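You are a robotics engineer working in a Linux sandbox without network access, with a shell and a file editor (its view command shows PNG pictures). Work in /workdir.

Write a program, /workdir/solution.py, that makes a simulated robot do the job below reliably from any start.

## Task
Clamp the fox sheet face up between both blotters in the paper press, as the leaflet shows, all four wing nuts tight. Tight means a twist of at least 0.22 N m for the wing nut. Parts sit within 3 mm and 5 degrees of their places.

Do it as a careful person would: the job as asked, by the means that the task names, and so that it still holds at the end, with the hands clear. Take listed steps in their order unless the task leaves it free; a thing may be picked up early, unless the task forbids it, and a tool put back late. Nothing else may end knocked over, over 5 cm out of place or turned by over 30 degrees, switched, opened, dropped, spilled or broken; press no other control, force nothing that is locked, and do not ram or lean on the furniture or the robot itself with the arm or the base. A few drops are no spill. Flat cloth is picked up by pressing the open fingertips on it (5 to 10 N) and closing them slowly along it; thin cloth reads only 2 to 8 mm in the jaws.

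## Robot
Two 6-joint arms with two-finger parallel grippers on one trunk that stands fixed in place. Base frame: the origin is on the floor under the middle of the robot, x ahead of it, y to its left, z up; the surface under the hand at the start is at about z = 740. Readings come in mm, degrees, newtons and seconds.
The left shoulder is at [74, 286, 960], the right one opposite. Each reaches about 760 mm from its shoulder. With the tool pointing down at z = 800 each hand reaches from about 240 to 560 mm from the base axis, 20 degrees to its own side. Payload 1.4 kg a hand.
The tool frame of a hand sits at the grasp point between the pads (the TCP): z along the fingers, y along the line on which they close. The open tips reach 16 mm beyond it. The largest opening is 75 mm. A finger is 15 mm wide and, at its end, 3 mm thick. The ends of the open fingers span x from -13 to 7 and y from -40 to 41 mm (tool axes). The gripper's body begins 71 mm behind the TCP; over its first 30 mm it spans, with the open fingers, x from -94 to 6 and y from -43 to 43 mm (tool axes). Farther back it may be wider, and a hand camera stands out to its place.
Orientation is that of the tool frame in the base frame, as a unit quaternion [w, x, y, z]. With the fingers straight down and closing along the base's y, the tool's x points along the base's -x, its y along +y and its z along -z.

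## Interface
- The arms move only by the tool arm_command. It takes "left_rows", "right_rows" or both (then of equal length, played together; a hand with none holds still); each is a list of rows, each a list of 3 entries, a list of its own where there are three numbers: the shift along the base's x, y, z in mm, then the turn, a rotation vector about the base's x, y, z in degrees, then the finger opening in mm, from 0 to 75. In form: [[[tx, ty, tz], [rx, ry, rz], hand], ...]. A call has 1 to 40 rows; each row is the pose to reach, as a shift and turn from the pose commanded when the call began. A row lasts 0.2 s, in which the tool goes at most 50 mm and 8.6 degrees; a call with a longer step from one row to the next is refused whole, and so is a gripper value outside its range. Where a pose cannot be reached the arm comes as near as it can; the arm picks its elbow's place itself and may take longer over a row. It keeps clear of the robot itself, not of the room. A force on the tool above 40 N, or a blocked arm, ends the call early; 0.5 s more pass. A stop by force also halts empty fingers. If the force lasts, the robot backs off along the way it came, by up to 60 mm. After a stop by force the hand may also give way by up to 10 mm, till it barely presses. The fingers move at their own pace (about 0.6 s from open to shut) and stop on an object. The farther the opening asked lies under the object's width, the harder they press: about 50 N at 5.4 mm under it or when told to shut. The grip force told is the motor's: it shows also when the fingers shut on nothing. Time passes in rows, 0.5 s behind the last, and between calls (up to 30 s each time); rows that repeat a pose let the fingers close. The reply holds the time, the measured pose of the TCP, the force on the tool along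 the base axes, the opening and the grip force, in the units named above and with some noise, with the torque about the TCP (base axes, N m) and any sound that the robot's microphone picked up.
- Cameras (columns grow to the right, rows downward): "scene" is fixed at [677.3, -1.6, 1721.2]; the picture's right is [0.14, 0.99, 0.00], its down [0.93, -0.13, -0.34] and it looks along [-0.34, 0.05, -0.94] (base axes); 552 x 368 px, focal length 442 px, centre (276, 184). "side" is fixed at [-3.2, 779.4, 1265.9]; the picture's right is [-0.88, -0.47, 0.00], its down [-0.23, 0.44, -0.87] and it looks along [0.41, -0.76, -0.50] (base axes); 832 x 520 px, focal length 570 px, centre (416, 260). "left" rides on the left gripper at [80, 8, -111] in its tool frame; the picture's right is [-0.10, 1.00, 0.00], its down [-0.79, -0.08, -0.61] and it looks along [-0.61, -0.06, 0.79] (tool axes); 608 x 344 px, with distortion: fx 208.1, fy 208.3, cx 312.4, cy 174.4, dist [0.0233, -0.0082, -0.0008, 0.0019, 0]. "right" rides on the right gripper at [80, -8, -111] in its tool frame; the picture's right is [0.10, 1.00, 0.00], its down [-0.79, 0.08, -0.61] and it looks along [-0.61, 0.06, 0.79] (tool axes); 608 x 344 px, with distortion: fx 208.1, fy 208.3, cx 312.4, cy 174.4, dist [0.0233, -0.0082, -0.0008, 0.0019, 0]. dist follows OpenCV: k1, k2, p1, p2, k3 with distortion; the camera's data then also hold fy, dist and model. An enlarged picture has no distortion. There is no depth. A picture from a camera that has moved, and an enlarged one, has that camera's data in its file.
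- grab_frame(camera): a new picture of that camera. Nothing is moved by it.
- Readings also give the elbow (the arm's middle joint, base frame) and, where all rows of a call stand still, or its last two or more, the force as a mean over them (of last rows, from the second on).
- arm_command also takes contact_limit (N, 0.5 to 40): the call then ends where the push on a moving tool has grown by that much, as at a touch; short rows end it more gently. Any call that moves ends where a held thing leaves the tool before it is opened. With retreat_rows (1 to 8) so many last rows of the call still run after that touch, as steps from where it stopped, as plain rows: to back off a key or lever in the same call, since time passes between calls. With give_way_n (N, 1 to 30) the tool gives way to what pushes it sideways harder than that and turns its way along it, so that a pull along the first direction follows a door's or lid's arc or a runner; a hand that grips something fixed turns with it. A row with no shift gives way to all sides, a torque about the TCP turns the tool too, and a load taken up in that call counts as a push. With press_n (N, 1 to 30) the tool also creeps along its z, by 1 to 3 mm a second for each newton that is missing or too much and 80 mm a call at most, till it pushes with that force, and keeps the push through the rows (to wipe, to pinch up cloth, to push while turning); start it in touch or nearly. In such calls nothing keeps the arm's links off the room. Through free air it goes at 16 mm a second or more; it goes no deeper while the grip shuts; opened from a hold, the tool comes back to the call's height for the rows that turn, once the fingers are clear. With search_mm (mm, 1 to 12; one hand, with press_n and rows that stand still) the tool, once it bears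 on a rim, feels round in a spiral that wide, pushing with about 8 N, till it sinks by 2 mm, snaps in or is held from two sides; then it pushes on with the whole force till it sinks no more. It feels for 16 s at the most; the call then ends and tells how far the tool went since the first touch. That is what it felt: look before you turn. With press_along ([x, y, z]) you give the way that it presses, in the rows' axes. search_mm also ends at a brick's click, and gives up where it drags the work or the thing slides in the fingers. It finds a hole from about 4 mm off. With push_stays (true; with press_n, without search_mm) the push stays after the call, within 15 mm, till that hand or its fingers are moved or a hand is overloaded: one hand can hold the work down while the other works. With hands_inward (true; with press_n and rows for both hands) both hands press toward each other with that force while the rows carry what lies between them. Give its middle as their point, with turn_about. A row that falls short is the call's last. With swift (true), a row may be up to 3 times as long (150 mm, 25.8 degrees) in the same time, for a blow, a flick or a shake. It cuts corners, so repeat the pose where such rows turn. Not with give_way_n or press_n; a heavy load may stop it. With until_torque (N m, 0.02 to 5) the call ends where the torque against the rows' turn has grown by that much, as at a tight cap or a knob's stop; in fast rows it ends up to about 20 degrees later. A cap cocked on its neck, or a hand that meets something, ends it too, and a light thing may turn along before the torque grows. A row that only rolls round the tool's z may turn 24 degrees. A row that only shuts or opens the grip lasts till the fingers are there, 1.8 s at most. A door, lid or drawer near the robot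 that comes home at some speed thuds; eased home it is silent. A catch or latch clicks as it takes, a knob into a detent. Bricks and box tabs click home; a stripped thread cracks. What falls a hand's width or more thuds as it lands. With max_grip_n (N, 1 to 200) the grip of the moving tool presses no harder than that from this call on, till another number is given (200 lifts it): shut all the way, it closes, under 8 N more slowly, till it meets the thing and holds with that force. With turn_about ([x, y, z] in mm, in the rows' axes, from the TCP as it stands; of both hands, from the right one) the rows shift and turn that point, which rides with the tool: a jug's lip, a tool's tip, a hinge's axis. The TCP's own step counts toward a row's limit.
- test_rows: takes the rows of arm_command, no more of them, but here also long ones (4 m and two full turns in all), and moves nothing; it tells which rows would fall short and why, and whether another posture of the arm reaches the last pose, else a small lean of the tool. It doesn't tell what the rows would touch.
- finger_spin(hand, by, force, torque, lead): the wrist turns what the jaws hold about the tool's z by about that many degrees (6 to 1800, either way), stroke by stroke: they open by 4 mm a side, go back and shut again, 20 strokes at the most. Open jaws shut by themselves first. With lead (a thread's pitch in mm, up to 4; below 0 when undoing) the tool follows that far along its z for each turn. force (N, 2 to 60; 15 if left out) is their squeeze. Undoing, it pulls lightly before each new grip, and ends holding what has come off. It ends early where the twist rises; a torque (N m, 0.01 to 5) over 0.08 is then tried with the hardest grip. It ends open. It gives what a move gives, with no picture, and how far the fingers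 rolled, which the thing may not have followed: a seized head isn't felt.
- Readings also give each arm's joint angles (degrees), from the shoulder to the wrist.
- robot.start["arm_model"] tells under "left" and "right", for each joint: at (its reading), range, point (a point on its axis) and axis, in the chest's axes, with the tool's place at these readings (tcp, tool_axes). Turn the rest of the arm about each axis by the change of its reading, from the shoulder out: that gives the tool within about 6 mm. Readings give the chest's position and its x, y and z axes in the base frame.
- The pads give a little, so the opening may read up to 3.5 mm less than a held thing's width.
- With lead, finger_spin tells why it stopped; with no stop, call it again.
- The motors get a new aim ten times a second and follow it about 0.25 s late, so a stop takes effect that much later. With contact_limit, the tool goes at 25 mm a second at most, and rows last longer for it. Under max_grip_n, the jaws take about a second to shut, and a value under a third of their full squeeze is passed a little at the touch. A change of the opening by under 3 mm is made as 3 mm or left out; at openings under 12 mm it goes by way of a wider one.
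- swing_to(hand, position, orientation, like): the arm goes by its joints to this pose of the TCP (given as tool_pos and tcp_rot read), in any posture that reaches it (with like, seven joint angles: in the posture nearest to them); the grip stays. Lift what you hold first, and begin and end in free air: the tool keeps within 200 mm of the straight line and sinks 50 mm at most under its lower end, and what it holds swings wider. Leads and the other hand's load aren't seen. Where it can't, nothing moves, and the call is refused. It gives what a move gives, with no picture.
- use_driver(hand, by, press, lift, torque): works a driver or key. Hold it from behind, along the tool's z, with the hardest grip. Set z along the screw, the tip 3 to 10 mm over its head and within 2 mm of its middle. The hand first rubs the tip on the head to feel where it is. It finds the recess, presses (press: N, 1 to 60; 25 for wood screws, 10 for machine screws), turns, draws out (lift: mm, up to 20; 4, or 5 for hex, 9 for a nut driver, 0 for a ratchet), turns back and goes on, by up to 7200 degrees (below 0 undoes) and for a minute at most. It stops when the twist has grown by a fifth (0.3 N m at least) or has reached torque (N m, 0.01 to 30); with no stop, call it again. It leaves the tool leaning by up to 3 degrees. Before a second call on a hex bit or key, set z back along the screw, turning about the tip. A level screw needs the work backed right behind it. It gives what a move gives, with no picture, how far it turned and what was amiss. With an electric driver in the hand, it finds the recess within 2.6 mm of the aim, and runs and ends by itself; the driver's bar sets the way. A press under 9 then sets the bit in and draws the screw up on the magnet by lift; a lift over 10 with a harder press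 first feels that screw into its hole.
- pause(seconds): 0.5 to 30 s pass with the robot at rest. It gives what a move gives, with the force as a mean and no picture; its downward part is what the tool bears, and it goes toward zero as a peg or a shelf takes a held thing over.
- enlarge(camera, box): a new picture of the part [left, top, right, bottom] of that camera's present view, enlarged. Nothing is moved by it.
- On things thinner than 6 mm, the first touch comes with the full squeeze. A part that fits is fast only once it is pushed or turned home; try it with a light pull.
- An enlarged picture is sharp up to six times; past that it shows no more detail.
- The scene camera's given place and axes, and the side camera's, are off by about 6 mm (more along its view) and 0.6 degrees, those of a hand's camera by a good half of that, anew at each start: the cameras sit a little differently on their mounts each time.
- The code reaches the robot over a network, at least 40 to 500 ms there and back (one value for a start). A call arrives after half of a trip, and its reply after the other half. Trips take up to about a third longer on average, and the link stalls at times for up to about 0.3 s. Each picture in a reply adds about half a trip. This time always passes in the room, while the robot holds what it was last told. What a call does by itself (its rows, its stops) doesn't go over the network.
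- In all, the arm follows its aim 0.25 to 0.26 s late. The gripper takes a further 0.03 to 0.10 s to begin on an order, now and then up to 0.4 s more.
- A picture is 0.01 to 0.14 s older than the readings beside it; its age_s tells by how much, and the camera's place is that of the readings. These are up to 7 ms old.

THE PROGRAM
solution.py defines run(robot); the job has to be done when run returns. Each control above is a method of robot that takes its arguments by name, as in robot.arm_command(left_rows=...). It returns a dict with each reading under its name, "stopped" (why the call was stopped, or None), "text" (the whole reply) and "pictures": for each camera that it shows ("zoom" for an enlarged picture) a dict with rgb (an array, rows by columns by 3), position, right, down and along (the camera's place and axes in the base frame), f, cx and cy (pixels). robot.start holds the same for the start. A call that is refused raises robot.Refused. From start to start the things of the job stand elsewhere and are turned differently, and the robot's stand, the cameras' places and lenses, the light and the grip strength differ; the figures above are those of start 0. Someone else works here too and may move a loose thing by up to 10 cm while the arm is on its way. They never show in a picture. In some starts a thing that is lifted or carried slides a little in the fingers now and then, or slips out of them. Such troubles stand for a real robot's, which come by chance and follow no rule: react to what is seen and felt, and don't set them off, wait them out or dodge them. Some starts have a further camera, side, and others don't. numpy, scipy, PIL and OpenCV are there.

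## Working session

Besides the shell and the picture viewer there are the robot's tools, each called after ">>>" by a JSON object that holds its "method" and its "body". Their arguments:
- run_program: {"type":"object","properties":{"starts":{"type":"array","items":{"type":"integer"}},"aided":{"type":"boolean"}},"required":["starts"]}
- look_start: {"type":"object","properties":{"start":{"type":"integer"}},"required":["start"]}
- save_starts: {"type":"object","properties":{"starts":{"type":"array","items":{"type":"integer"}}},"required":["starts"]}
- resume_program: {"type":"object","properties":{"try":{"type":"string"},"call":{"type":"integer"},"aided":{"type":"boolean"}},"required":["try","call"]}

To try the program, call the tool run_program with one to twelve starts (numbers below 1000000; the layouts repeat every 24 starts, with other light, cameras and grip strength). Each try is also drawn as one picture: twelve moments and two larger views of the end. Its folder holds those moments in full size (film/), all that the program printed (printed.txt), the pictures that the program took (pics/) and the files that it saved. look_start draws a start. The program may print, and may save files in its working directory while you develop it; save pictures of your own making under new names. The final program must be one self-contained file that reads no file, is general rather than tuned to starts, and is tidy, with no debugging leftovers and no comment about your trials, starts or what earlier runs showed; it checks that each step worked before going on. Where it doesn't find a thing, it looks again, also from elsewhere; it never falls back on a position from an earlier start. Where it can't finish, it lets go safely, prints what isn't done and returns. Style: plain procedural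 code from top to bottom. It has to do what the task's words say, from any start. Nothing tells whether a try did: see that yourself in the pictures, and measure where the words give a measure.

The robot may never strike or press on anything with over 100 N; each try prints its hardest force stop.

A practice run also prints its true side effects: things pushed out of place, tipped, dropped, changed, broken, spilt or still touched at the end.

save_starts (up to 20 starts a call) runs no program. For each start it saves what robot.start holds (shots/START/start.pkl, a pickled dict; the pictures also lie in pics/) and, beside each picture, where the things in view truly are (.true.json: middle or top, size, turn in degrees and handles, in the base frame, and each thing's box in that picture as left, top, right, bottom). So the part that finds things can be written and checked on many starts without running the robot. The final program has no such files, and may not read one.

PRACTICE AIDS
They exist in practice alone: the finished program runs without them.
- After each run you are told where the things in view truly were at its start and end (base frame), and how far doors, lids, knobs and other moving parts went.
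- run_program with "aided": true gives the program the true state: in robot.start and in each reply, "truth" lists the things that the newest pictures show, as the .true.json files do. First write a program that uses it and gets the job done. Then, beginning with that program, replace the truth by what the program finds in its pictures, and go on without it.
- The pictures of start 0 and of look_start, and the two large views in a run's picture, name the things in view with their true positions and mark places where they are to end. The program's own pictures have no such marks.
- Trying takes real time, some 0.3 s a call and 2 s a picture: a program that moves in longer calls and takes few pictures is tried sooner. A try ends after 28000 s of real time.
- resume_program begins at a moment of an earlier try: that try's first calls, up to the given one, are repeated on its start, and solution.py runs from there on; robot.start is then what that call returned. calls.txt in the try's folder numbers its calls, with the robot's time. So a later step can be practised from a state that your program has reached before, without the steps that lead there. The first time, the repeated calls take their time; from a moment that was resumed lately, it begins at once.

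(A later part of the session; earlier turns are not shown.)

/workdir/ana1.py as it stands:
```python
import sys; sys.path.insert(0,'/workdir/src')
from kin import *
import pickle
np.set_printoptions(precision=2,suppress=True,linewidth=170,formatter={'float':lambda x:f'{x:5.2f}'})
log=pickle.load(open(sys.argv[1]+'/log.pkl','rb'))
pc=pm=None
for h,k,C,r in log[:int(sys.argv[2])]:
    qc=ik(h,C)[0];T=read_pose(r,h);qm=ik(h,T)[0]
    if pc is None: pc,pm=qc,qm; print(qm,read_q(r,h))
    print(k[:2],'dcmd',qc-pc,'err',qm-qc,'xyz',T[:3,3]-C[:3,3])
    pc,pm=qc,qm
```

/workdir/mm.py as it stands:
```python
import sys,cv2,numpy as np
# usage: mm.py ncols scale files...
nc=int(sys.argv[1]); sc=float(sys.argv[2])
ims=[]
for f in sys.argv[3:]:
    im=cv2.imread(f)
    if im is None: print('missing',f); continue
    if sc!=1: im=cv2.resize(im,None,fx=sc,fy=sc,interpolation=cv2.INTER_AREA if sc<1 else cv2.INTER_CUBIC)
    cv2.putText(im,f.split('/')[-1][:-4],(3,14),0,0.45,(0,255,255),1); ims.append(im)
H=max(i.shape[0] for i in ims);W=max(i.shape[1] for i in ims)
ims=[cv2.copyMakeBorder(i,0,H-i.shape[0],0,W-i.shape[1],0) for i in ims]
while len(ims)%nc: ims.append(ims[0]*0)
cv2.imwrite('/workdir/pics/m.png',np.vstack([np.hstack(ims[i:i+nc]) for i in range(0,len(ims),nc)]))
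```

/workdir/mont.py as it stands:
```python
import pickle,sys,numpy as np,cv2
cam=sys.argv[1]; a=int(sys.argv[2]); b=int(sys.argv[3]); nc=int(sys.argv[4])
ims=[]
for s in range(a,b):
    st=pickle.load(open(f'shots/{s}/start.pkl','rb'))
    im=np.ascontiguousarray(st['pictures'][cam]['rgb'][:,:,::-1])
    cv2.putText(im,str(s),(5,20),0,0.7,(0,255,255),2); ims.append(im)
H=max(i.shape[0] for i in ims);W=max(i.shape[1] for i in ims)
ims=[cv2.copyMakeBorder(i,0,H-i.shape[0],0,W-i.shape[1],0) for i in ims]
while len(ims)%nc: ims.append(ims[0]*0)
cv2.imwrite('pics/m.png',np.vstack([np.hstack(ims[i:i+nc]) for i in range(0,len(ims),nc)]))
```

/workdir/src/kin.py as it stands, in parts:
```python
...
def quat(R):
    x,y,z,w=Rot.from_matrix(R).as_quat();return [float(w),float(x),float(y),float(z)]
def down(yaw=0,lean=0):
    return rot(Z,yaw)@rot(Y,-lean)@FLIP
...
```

```bash
cd /workdir; d=$(ls -d runs/* | tail -1); python3 ana1.py $d 49
```

```text
[-16.33 36.49 -16.12 -20.58 -0.30 16.33] [-16.30 36.50 -16.10 -20.60 -0.30 16.30]
sw dcmd [ 0.00  0.00  0.00  0.00  0.00  0.00] err [-0.17 -0.95  0.90 -0.15 -0.30  0.17] xyz [-3.10 -1.30  2.80]
pl dcmd [ 1.98  1.04 -2.11  1.90 -2.23 -1.33] err [-0.19 -0.72  0.60 -0.36  0.37  0.44] xyz [-0.61 -0.39  2.13]
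pl dcmd [ 0.45 -1.51  1.73 -0.09  0.41  0.38] err [-0.12  0.77 -0.47 -0.05  0.09 -0.00] xyz [ 1.42 -0.92 -3.26]
pl dcmd [-0.31 -0.44  1.11 -0.56  0.34  0.14] err [ 0.06  1.00 -0.65  0.37 -0.29 -0.14] xyz [ 0.37 -0.44 -3.62]
pl dcmd [-0.01  0.09  0.01  0.60 -0.36  0.61] err [ 0.00  0.68 -0.17 -0.00  0.07 -0.57] xyz [ 0.19  0.59 -3.65]
pl dcmd [-0.55 -0.93  1.59 -0.65 -0.16  0.61] err [ 0.23  0.92 -0.47  0.27  0.25 -0.51] xyz [ 0.77  2.49 -3.93]
pl dcmd [-0.32  1.40 -2.08  1.02  0.53  0.54] err [ 0.27 -0.42  0.90 -0.43 -0.20 -0.42] xyz [-1.54  1.99 -0.85]
pl dcmd [-0.16 -0.13  0.17 -0.15  0.04  0.10] err [ 0.35 -0.39  0.72 -0.42 -0.29 -0.44] xyz [-0.74  2.08 -0.35]
pl dcmd [-0.08  0.04 -0.05  0.02  0.01  0.03] err [ 0.40 -0.41  0.76 -0.44 -0.30 -0.43] xyz [-0.69  2.35 -0.40]
pl dcmd [ 0.11  0.10 -0.20  0.15 -0.09 -0.17] err [ 0.29 -0.49  0.90 -0.55 -0.20 -0.27] xyz [-0.95  1.81 -0.49]
pa dcmd [ 0.00  0.00  0.00  0.00  0.00  0.00] err [ 0.27 -0.48  0.89 -0.55 -0.20 -0.25] xyz [-0.95  1.71 -0.49]
pa dcmd [ 0.00  0.00  0.00  0.00  0.00  0.00] err [ 0.26 -0.46  0.82 -0.51 -0.20 -0.24] xyz [-0.85  1.61 -0.39]
pa dcmd [ 0.00  0.00  0.00  0.00  0.00  0.00] err [ 0.27 -0.43  0.80 -0.51 -0.20 -0.25] xyz [-0.75  1.61 -0.49]
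pl dcmd [-1.47  2.99 -6.33  1.51  0.46  1.01] err [ 0.18 -0.77  0.90 -0.41 -0.35 -0.36] xyz [-1.41  0.95  1.57]
pl dcmd [ 0.89  0.01  2.09 -2.22 -1.68 -1.59] err [-0.25 -0.46 -0.94  0.74  0.40  0.44] xyz [ 1.30 -1.31  6.91]
pl dcmd [ 0.37  1.04 -0.27 -0.00 -0.04 -0.55] err [-0.30 -0.84  0.38  0.03  0.51  0.31] xyz [-1.15 -0.54  4.05]
pl dcmd [-0.07 -0.93  1.31 -0.40  0.59 -0.82] err [-0.14  0.14 -0.63  0.35 -0.02  0.34] xyz [ 0.97 -1.55  1.63]
pl dcmd [-0.21 -0.51  0.44 -0.38  0.19 -0.14] err [-0.07  0.56 -0.95  0.61 -0.07  0.40] xyz [ 0.97 -1.25  0.24]
pl dcmd [ 0.24  0.48 -0.51  0.17 -0.04 -0.10] err [-0.11  0.21 -0.28  0.36 -0.20  0.29] xyz [-0.82 -1.37 -0.01]
pl dcmd [ 0.03  0.25 -0.39  0.24 -0.05 -0.26] err [-0.15 -0.14  0.23 -0.01 -0.12  0.56] xyz [-1.25 -1.53  0.15]
pl dcmd [-0.01 -0.07  0.29 -0.29  0.05  0.10] err [-0.12 -0.03 -0.14  0.30 -0.17  0.45] xyz [-0.96 -1.45  1.00]
pl dcmd [ 0.01 -0.14  0.05  0.02  0.06 -0.16] err [-0.26  0.13 -0.15  0.15 -0.09  0.40] xyz [-0.69 -2.25 -0.13]
pa dcmd [ 0.00  0.00  0.00  0.00  0.00  0.00] err [-0.20  0.12 -0.14  0.14 -0.09  0.45] xyz [-0.59 -1.85 -0.13]
pa dcmd [ 0.00  0.00  0.00  0.00  0.00  0.00] err [-0.20  0.09 -0.09  0.13 -0.09  0.45] xyz [-0.69 -1.85 -0.13]
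pa dcmd [ 0.00  0.00  0.00  0.00  0.00  0.00] err [-0.20  0.09 -0.09  0.13 -0.09  0.45] xyz [-0.69 -1.85 -0.13]
pl dcmd [ 0.25  1.64 -2.68  0.79  0.28  1.03] err [-0.23 -0.96  0.87 -0.45 -0.23 -0.21] xyz [-1.68 -1.80  3.00]
pl dcmd [-0.29 -1.31  3.41 -3.44  1.10  1.28] err [ 0.01  0.40 -0.51  0.34 -0.34 -0.52] xyz [ 0.21 -0.62 -0.47]
pl dcmd [-0.52  3.90 -4.39  2.06 -0.05 -0.08] err [ 0.28 -0.70  0.73 -0.43 -0.31 -0.08] xyz [-0.27  1.27  1.91]
pl dcmd [ 0.22 -1.54  3.32 -2.07 -0.24  0.10] err [-0.01  0.68 -0.27  0.34  0.03 -0.12] xyz [-1.07  0.45 -3.37]
pl dcmd [ 0.09 -0.36  0.67 -0.47 -0.22 -0.38] err [-0.10  0.99 -0.55  0.47  0.25  0.25] xyz [-0.74  0.05 -4.35]
pl dcmd [-0.41  0.33 -0.13 -0.11  0.42  0.39] err [ 0.26  0.78 -0.41  0.44 -0.18 -0.20] xyz [-0.55  1.67 -3.38]
pl dcmd [-0.04  0.15 -0.22  0.11  0.03 -0.07] err [ 0.28  0.70 -0.27  0.33 -0.21 -0.11] xyz [-0.66  1.72 -3.44]
pl dcmd [ 0.02  0.10 -0.03 -0.13 -0.08  0.15] err [ 0.28  0.60 -0.23  0.46 -0.13 -0.27] xyz [-1.16  2.18 -2.81]
pl dcmd [-0.01 -0.03  0.36 -0.25 -0.02 -0.02] err [ 0.25  0.49 -0.37  0.37 -0.15 -0.22] xyz [-0.05  1.58 -1.63]
pa dcmd [ 0.00  0.00  0.00  0.00  0.00  0.00] err [ 0.24  0.49 -0.38  0.38 -0.15 -0.21] xyz [-0.05  1.48 -1.63]
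pa dcmd [ 0.00  0.00  0.00  0.00  0.00  0.00] err [ 0.24  0.47 -0.34  0.36 -0.15 -0.20] xyz [-0.15  1.48 -1.63]
pa dcmd [ 0.00  0.00  0.00  0.00  0.00  0.00] err [ 0.23  0.44 -0.30  0.34 -0.15 -0.20] xyz [-0.25  1.48 -1.63]
di dcmd [ 0.24 -3.83 -0.96  7.91  0.15  0.08] err [-0.07  0.60 -0.01 -0.04 -0.05  0.00] xyz [-0.54 -0.48 -3.80]
di dcmd [-0.37 -1.25  2.21 -0.97  0.13  0.64] err [-0.08  0.52  0.02 -0.03  0.04 -0.02] xyz [-0.60 -0.25 -3.35]
di dcmd [ 0.56 -1.46  2.96 -1.32 -0.79  0.18] err [ 0.00  0.45 -0.07  0.09  0.09 -0.07] xyz [-0.39  0.46 -2.48]
di dcmd [-0.52  1.56 -1.65  1.07  1.52 -0.05] err [-0.13 -0.16  0.18 -0.42  0.07  0.00] xyz [ 0.84 -0.92 -0.02]
di dcmd [-0.02 -0.40  1.27 -0.99  0.06  0.39] err [ 0.03  0.26 -0.14 -0.06  0.02 -0.07] xyz [ 0.64  0.13 -1.23]
di dcmd [-0.34  0.95 -1.51  0.75 -0.59  0.35] err [-0.04 -0.21  0.15  0.03  0.07 -0.02] xyz [-0.59  0.11  0.80]
di dcmd [-0.15  0.04 -0.34  0.25  0.21  0.20] err [ 0.01 -0.03 -0.10  0.18 -0.04 -0.02] xyz [-0.22  0.05  0.70]
di dcmd [-0.10 -0.11  0.34 -0.27  0.20  0.09] err [ 0.03  0.04  0.18 -0.02  0.08 -0.01] xyz [-0.62  0.66 -0.84]
di dcmd [-0.03  0.08 -0.11 -0.00 -0.04 -0.09] err [ 0.09 -0.08  0.21 -0.20 -0.02 -0.06] xyz [ 0.08  0.55 -0.39]
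pa dcmd [ 0.00  0.00  0.00  0.00  0.00  0.00] err [ 0.08 -0.10  0.25 -0.21 -0.02 -0.06] xyz [-0.02  0.55 -0.39]
pa dcmd [ 0.00  0.00  0.00  0.00  0.00  0.00] err [ 0.08 -0.10  0.25 -0.21 -0.02 -0.06] xyz [-0.02  0.55 -0.39]
pa dcmd [ 0.00  0.00  0.00  0.00  0.00  0.00] err [ 0.08 -0.10  0.25 -0.21 -0.02 -0.06] xyz [-0.02  0.55 -0.39]
```

```bash
cd /workdir; cat > solution.py <<'E'
import sys; sys.path.insert(0,'/workdir/src')
from kin import *
import pickle
def proj(p,P):
    d=np.asarray(P,float)-p['position'];z=d@p['along']
    return np.array([p['cx']+p['f']*(d@p['right'])/z,p['cy']+p['f']*(d@p['down'])/z]),z
def run(robot):
    log={}
    def zoom(name,cam,P,size):
        p=robot.grab_frame(camera=cam)['pictures'][cam] if cam in('left','right') else robot.start['pictures'][cam]
        (u,v),z=proj(p,P);h=max(size*p['f']/z/2,p['rgb'].shape[0]/12);w=h*p['rgb'].shape[1]/p['rgb'].shape[0]
        H,W=p['rgb'].shape[:2]
        q=robot.enlarge(camera=cam,box=[int(max(0,u-w)),int(max(0,v-h)),int(min(W,u+w)),int(min(H,v+h))])['pictures']['zoom']
        log[name]=q;cv2.imwrite(name+'.png',q['rgb'][:,:,::-1])
    def sw(h,p,R):
        try: return robot.swing_to(hand=h,position=p,orientation=quat(R))
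        except robot.Refused as e: print('refused',p,e)
    sw('left',[250,450,1000],down(20));sw('right',[250,-450,1000],down(-20))
    zoom('s_base','scene',[508,100,770],330)
    zoom('s_plate','scene',[523,355,770],330)
    zoom('s_nuts','scene',[376,-150,755],100)
    zoom('s_holder','scene',[533,-160,800],250)
    zoom('s_wash','scene',[330,440,750],100)
    zoom('d_base','side',[508,100,770],200)
    zoom('d_corner','side',[408,177,770],60)
    zoom('d_plate','side',[523,355,770],200)
    zoom('d_nuts','side',[376,-100,760],60)
    zoom('d_holder','side',[533,-160,800],200)
    sw('left',[370,130,830],down(0,45))
    zoom('l_low','left',[400,100,765],150)
    zoom('l_low2','left',[408,177,775],50)
    sw('left',[400,350,830],down(0,45))
    zoom('l_plate','left',[450,355,765],150)
    sw('left',[400,230,810],down(0,0))
    zoom('l_wash','left',[358,223,752],20)
    sw('left',[450,430,830],down(0,0))
    zoom('l_hole','left',[423,432,760],20)
    sw('left',[300,450,1000],down(20))
    sw('right',[420,-122,820],down(0,0))
    zoom('r_nut','right',[376,-122,758],20)
    sw('right',[376,-170,800],down(90,20))
    zoom('r_nut2','right',[376,-184,758],20)
    pickle.dump(log,open('log.pkl','wb'))
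E
```

```text
(no output)
```

>>> {"method": "run_program", "body": {"starts": [9]}}

```text
start 9: the program ran to its end; ended at 17 s after 33 calls; force stops 0; side effects: press blotter2 is still touched; picture: runs/006_start9/film.png
truly, at the start (base frame, mm): press base middle [508.0, 100.0, 776.0], turned -90.0 degrees; blotter middle [533.0, -158.0, 815.0], turned 90.0 degrees; fox sheet middle [533.0, -111.0, 805.0], turned -90.0 degrees; blotter middle [533.0, -208.0, 815.0], turned 90.0 degrees; press plate middle [523.0, 355.0, 767.0], turned -90.0 degrees; spacer washer middle [341.0, 387.0, 752.0], turned 169.0 degrees; spacer washer middle [358.0, 223.0, 752.0], turned 139.0 degrees; spacer washer middle [415.0, 476.0, 752.0], turned 172.0 degrees; spacer washer middle [322.0, 489.0, 749.0], turned 23.0 degrees; wing nut middle [376.0, -60.0, 758.0], turned 160.0 degrees; wing nut middle [376.0, -122.0, 758.0], turned 175.0 degrees; wing nut middle [376.0, -184.0, 758.0], turned -170.0 degrees; wing nut middle [376.0, -246.0, 758.0], turned -155.0 degrees; press drawing board middle [488.0, 100.0, 744.0], turned -90.0 degrees; sheet holder middle [533.0, -160.0, 762.0], turned -90.0 degrees
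truly, at the end (base frame, mm): press base middle [508.0, 100.0, 776.0], turned -90.0 degrees; blotter middle [475.0, -77.0, 815.0], turned 68.0 degrees; fox sheet middle [498.0, -33.0, 805.0], turned 68.0 degrees; blotter middle [457.0, -123.0, 815.0], turned 68.0 degrees; press plate middle [523.0, 355.0, 767.0], turned -90.0 degrees; spacer washer middle [341.0, 387.0, 752.0], turned 169.0 degrees; spacer washer middle [358.0, 223.0, 752.0], turned 139.0 degrees; spacer washer middle [415.0, 476.0, 752.0], turned 172.0 degrees; spacer washer middle [322.0, 489.0, 749.0], turned 23.0 degrees; wing nut middle [376.0, -60.0, 758.0], turned 160.0 degrees; wing nut middle [376.0, -122.0, 758.0], turned 175.0 degrees; wing nut middle [376.0, -184.0, 758.0], turned -170.0 degrees; wing nut middle [376.0, -246.0, 758.0], turned -155.0 degrees; sheet holder middle [473.0, -78.0, 762.0], turned -112.0 degrees; press drawing board middle [488.0, 100.0, 744.0], turned -90.0 degrees
```

```bash
cd /workdir; d=$(ls -d runs/* | tail -1); cat $d/printed.txt; python3 mm.py 3 1 $d/{s_base,s_plate,s_holder,l_low,l_low2,l_plate,l_wash,l_hole,r_nut,r_nut2,s_nuts,s_wash}.png
```

```text
(no output)
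```

View /workdir/pics/m.png

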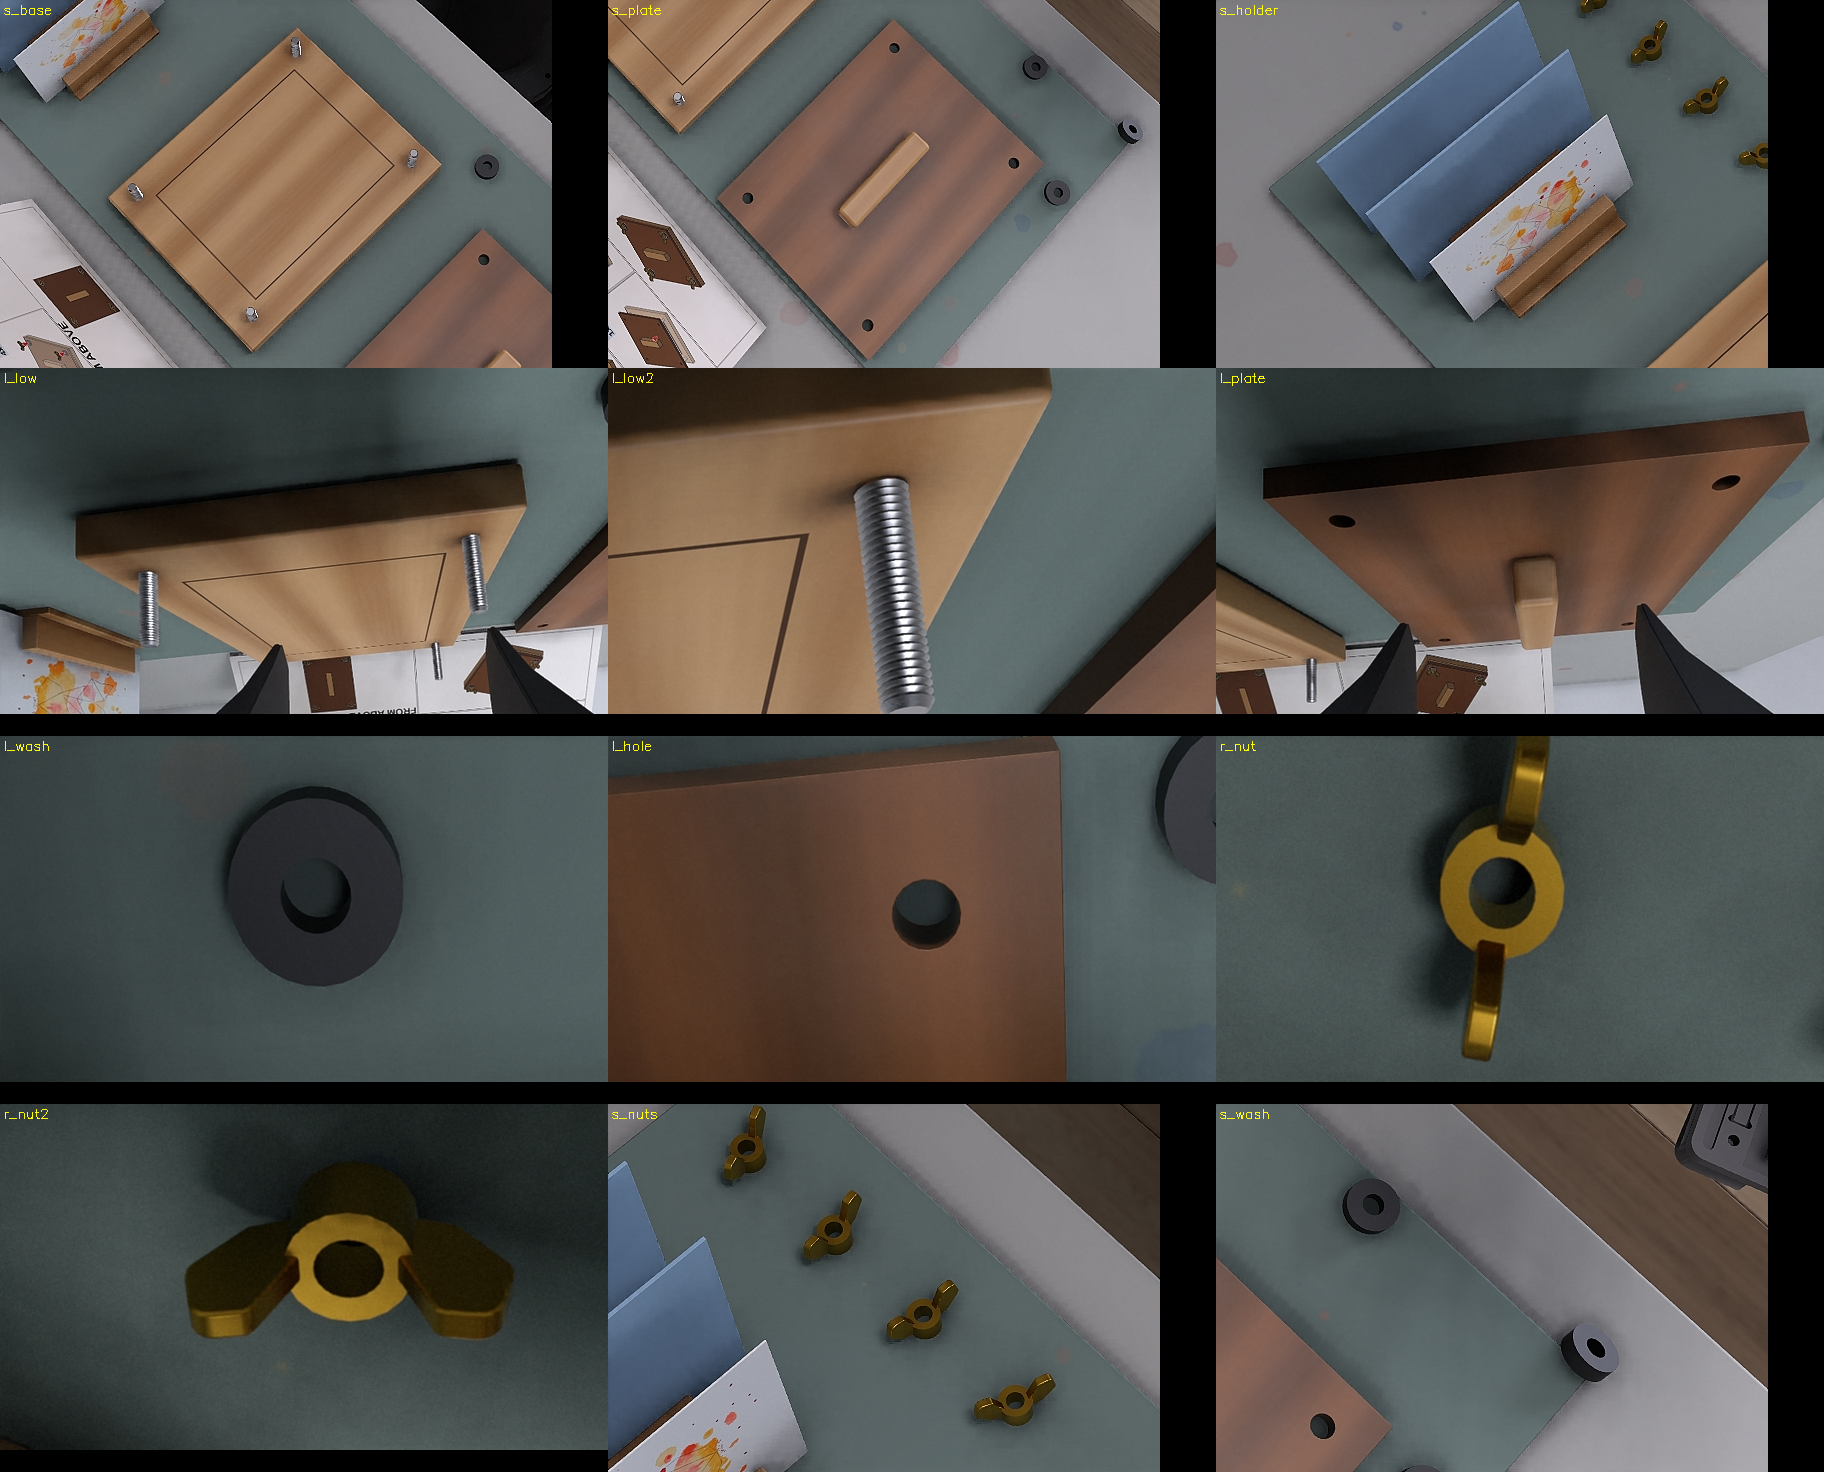

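```bash
cd /workdir; cat > meas.py <<'E'
import pickle,numpy as np,cv2
from scipy.optimize import least_squares
from scipy.spatial.transform import Rotation as Rot
L=pickle.load(open('runs/006_start9/log.pkl','rb'))
def fit(p,obj,img):
    K=np.array([[p['f'],0,p['cx']],[0,p['f'],p['cy']],[0,0,1]])
    R0=np.array([p['right'],p['down'],p['along']]);t0=-R0@p['position']
    ok,rv,tv=cv2.solvePnP(np.array(obj,float),np.array(img,float),K,None,cv2.Rodrigues(R0)[0],t0.reshape(3,1).copy(),True)
    R=cv2.Rodrigues(rv)[0];c=-R.T@tv.ravel();return K,R,c
def rect(p,K,R,c,z,cx,cy,w,h,s=4):
    xs=cx+(np.arange(int(w*s))+.5)/s-w/2;ys=cy+(np.arange(int(h*s))+.5)/s-h/2
    G=np.stack(np.broadcast_arrays(xs[None],ys[:,None],z),-1)-c
    q=G@R.T@K.T;m=(q[...,:2]/q[...,2:]-.5).astype(np.float32)
    im=cv2.remap(p['rgb'],m,None,cv2.INTER_CUBIC)[:,:,::-1].copy()
    return im
def back(K,R,c,uv,z):
    d=R.T@np.linalg.solve(K,[uv[0],uv[1],1]);return c+d*(z-c[2])/d[2]
np.set_printoptions(precision=1,suppress=True)
p=L['s_base']
K,R,c=fit(p,[[-118+508,-95+100,769],[390,195,769],[626,195,769],[626,5,769]],[(297.5,29.5),(441.5,164.5),(252.5,351.5),(108.5,199.5)])
for uv in [(294,70),(393,166),(256,299),(156,196)]: print(back(K,R,c,np.add(uv,.5),769)-[508,100,0])
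cv2.imwrite('pics/a.png',rect(p,K,R,c,769,508,100,260,210,3))
p=L['s_plate']
K,R,c=fit(p,[[405,260,758],[405,450,758],[641,450,758],[641,260,758]],np.array([(893,20),(1043,161),(868,358),(718,200)])-[608,0]+.5)
for uv in [(894,48),(1013,163),(867,325),(747,198)]: print(back(K,R,c,np.add(uv,.5)-[608,0],758)-[523,355,0])
cv2.imwrite('pics/b.png',rect(p,K,R,c,758,523,355,260,210,3))
E
python3 meas.py; d=runs/006_start9;  python3 mm.py 2 1 pics/a.png pics/b.png $d/d_{base,corner,plate,holder}.png
```

```text
[-87.2 -66.3 769. ]
[-85.7  65.1 769. ]
[ 85.1  65.1 769. ]
[ 85.6 -66.5 769. ]
[-99.  -74.8 758. ]
[-97.9  75.8 758. ]
[ 99.3  75.6 758. ]
[ 98.2 -77.2 758. ]
```

View /workdir/pics/m.png

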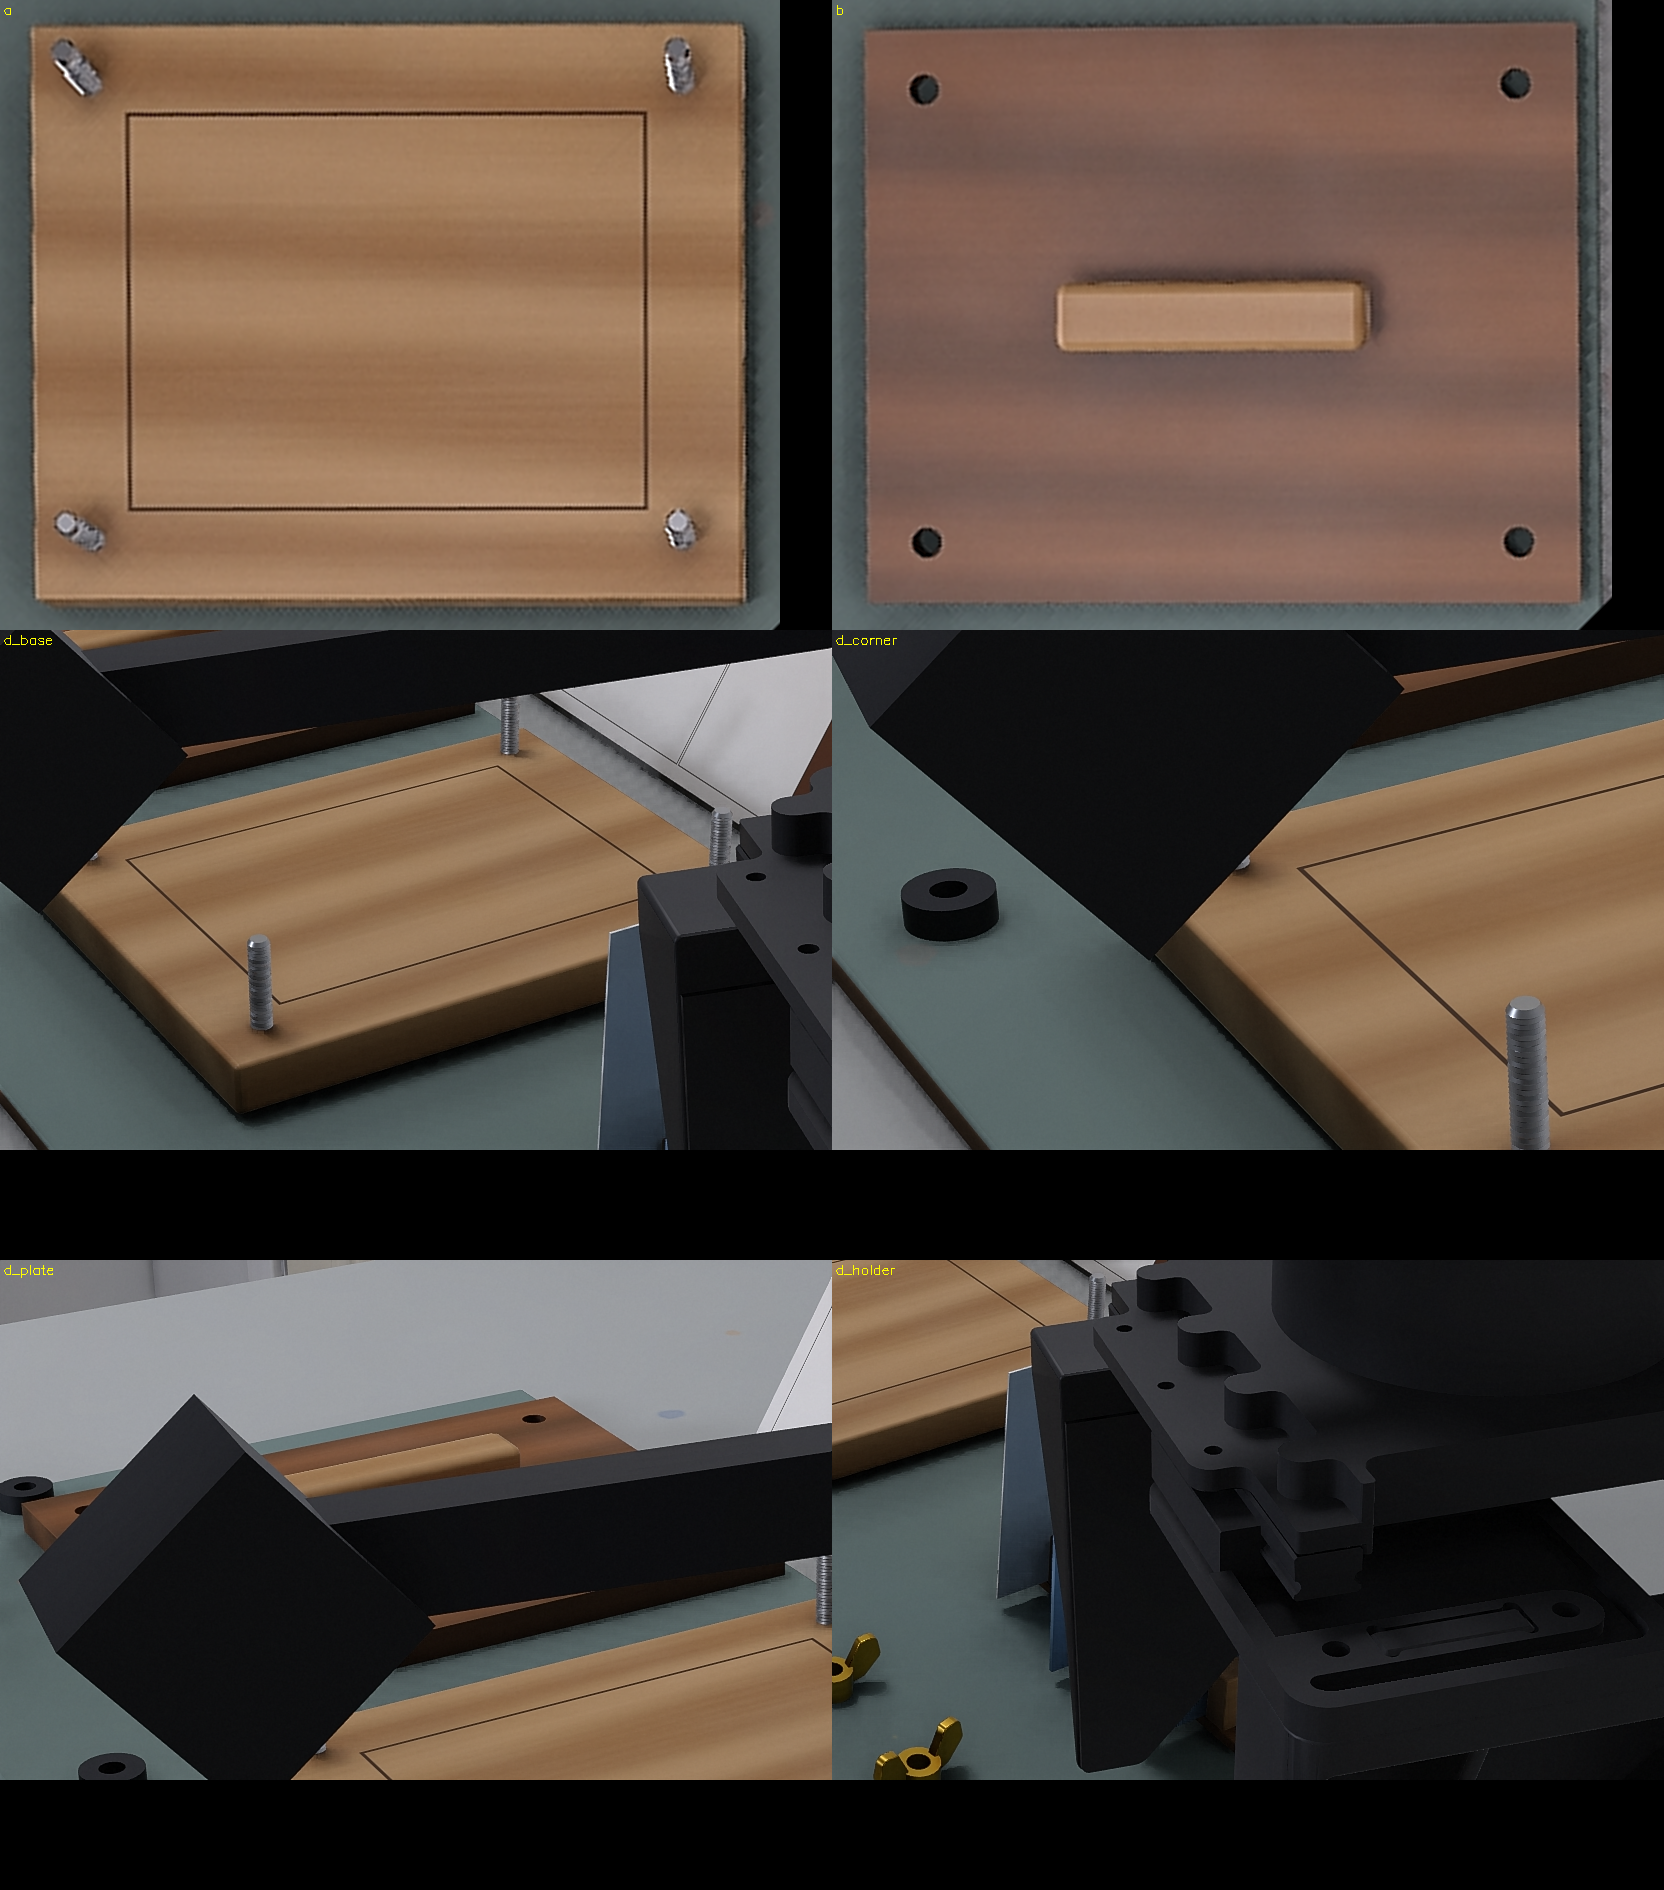

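```bash
cd /workdir; cat > col.py <<'E'
import pickle,json,numpy as np,cv2
np.set_printoptions(precision=2,suppress=True,linewidth=200)
def proj(p,P):
    d=np.asarray(P,float)-p['position'];z=d@p['along']
    return np.array([p['cx']+p['f']*(d@p['right'])/z,p['cy']+p['f']*(d@p['down'])/z])
import matplotlib; matplotlib.use('Agg'); import matplotlib.pyplot as plt
E
python3 col.py; python3 - <<'E'
import pickle,numpy as np,cv2
ims=[]
for s in range(0,40,2):
    st=pickle.load(open(f'/workdir/shots/{s}/start.pkl','rb'))
    ims.append(cv2.resize(st['pictures']['left' if s%4 else 'right']['rgb'][:,:,::-1],None,fx=.66,fy=.66,interpolation=cv2.INTER_AREA))
cv2.imwrite('/workdir/pics/m.png',np.vstack([np.hstack(ims[i:i+4]) for i in range(0,20,4)]))
E
```

```text
Traceback (most recent call last):
  File "/workdir/col.py", line 6, in <module>
    import matplotlib; matplotlib.use('Agg'); import matplotlib.pyplot as plt
    ^^^^^^^^^^^^^^^^^
ModuleNotFoundError: No module named 'matplotlib'
```

View /workdir/pics/m.png

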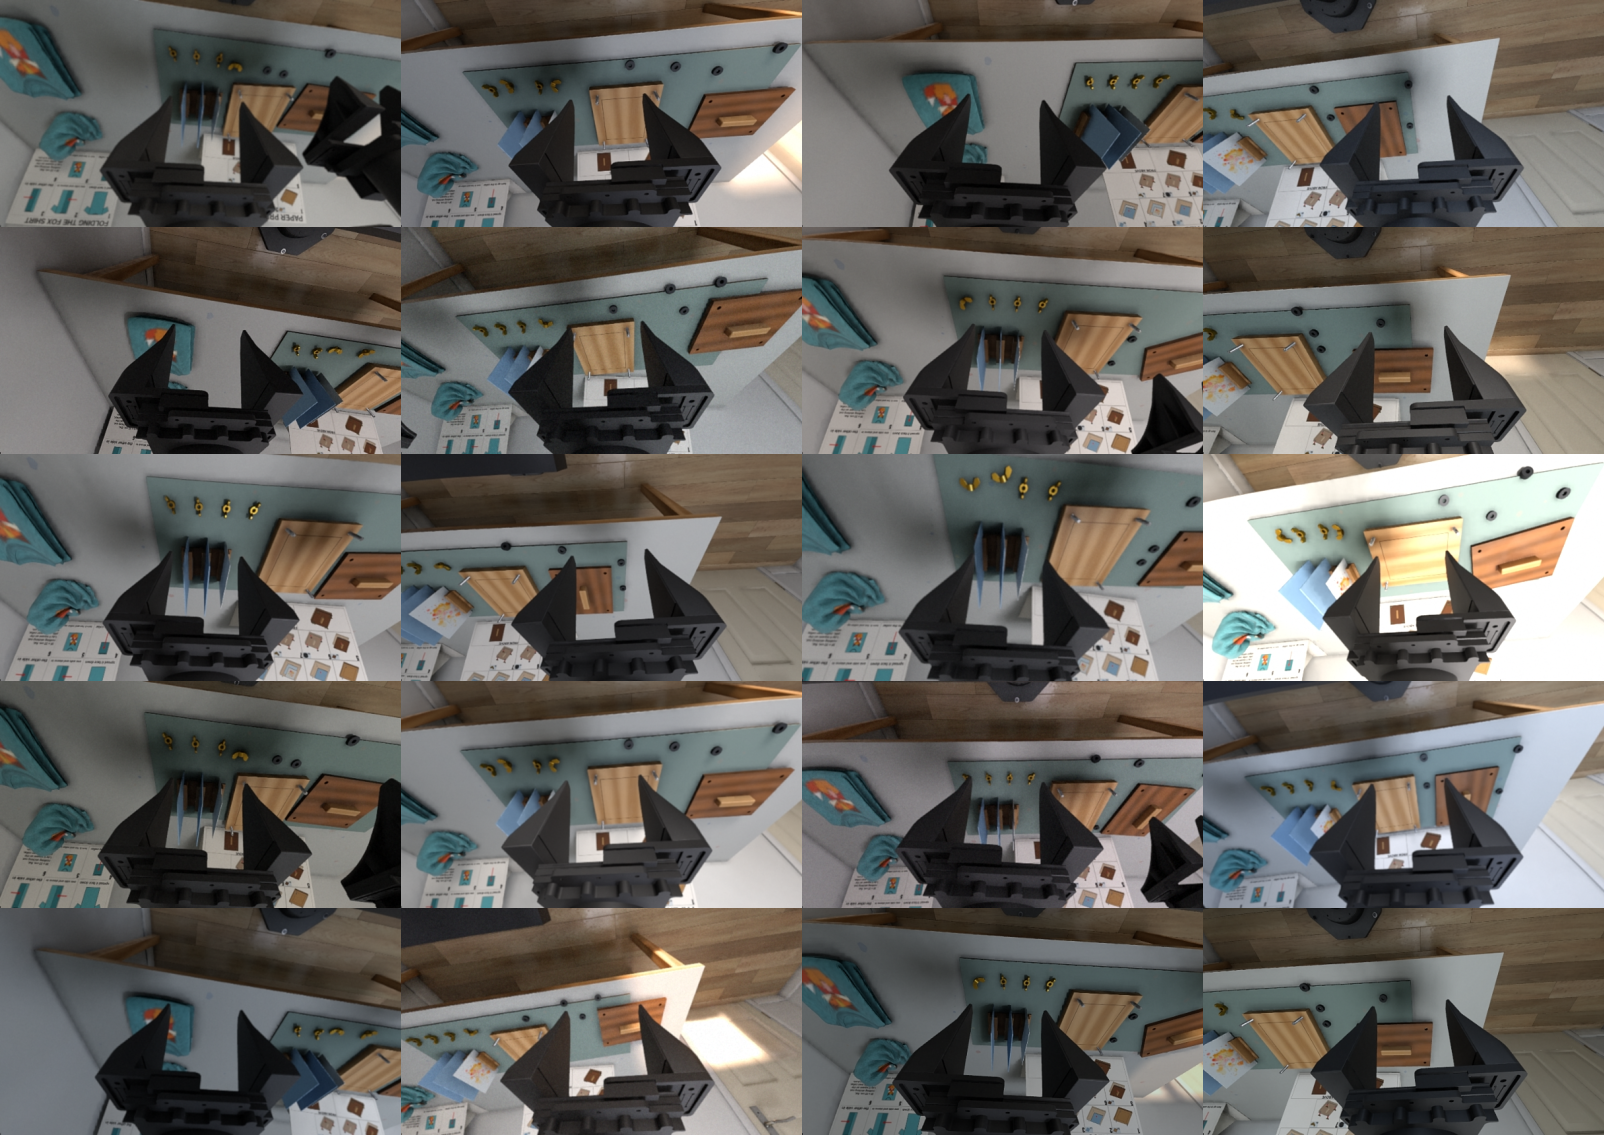

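```bash
cd /workdir; cat > col.py <<'E'
import pickle,json,numpy as np,cv2
np.set_printoptions(precision=2,suppress=True,linewidth=200,formatter={'float':lambda x:f'{x:5.2f}'})
def proj(p,P):
    d=np.asarray(P,float)-p['position'];z=d@p['along']
    return np.array([p['cx']+p['f']*(d@p['right'])/z,p['cy']+p['f']*(d@p['down'])/z]).T
C={}
for s in range(40):
    st=pickle.load(open(f'shots/{s}/start.pkl','rb'));p=st['pictures']['scene']
    T=json.load(open(f'shots/{s}/pics/000_scene.true.json'))['things']
    im=np.log(cv2.GaussianBlur(p['rgb'].astype(np.float32),(0,0),.7)+4)
    def samp(n,P,sel=None):
        uv=proj(p,P).astype(int);ok=(uv>=0).all(1)&(uv[:,0]<552)&(uv[:,1]<368);uv=uv[ok]
        if len(uv)==0: return
        c=im[uv[:,1],uv[:,0]];f=np.c_[c[:,0]-c[:,1],c[:,2]-c[:,1],c[:,1]]
        if sel is not None: f=f[sel(f)]
        if len(f): C.setdefault(n,[]).append(np.median(f,0))
    g=np.random.default_rng(0).uniform(-1,1,(300,3))
    for t in T:
        c=np.array(t['centre'])
        if t['name']=='press base': samp('base',c*[1,1,0]+[0,0,769]+g*[60,60,0],lambda f:f[:,0]>.12)
        if t['name']=='press plate': samp('plate',c*[1,1,0]+[0,0,758]+g*[70,70,0],lambda f:f[:,0]>.12)
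        if t['name']=='blotter': samp('blot',c+g*[60,0,40],lambda f:f[:,1]>.1)
        if t['name']=='wing nut': samp('nut',c+g*[20,20,0],lambda f:f[:,1]<-.4)
        if t['name']=='spacer washer': samp('wash',c+g*[22,22,0],lambda f:f[:,2]<np.percentile(f[:,2],10))
        if t['name']=='press drawing board':
            samp('board',c+[-130,0,4]+g*[20,350,0]); samp('table',c+[0,-450,0]+g*[120,30,0])
for n,v in C.items():
    v=np.array(v);print(n,len(v),'min',v.min(0),'p10',np.percentile(v,10,0),'med',np.median(v,0),'p90',np.percentile(v,90,0),'max',v.max(0))
E
python3 col.py; python3 mont.py scene 24 40 4; python3 mm.py 1 0.75 pics/m.png
```

```text
base 40 min [ 0.14 -0.35  4.73] p10 [ 0.18 -0.31  4.79] med [ 0.21 -0.26  4.89] p90 [ 0.26 -0.20  5.04] max [ 0.28 -0.14  5.12]
blot 77 min [-0.33  0.11  3.60] p10 [-0.29  0.15  4.34] med [-0.24  0.21  4.63] p90 [-0.18  0.25  4.77] max [-0.13  0.33  4.90]
plate 40 min [ 0.15 -0.30  4.33] p10 [ 0.18 -0.25  4.45] med [ 0.26 -0.18  4.60] p90 [ 0.34 -0.09  4.82] max [ 0.38 -0.03  4.91]
wash 160 min [-0.20 -0.08  2.29] p10 [-0.13  0.01  3.54] med [-0.08  0.06  4.15] p90 [-0.00  0.10  4.42] max [ 0.08  0.16  5.53]
nut 146 min [ 0.05 -0.86  3.48] p10 [ 0.11 -0.75  3.80] med [ 0.17 -0.55  4.20] p90 [ 0.23 -0.45  4.58] max [ 0.31 -0.41  4.99]
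board 36 min [-0.21 -0.06  4.45] p10 [-0.17 -0.04  4.51] med [-0.14  0.00  4.68] p90 [-0.10  0.04  4.86] max [-0.07  0.06  5.04]
table 36 min [-0.09 -0.03  3.90] p10 [-0.06 -0.02  3.95] med [-0.03  0.03  4.82] p90 [ 0.02  0.07  5.01] max [ 0.06  0.13  5.12]
```

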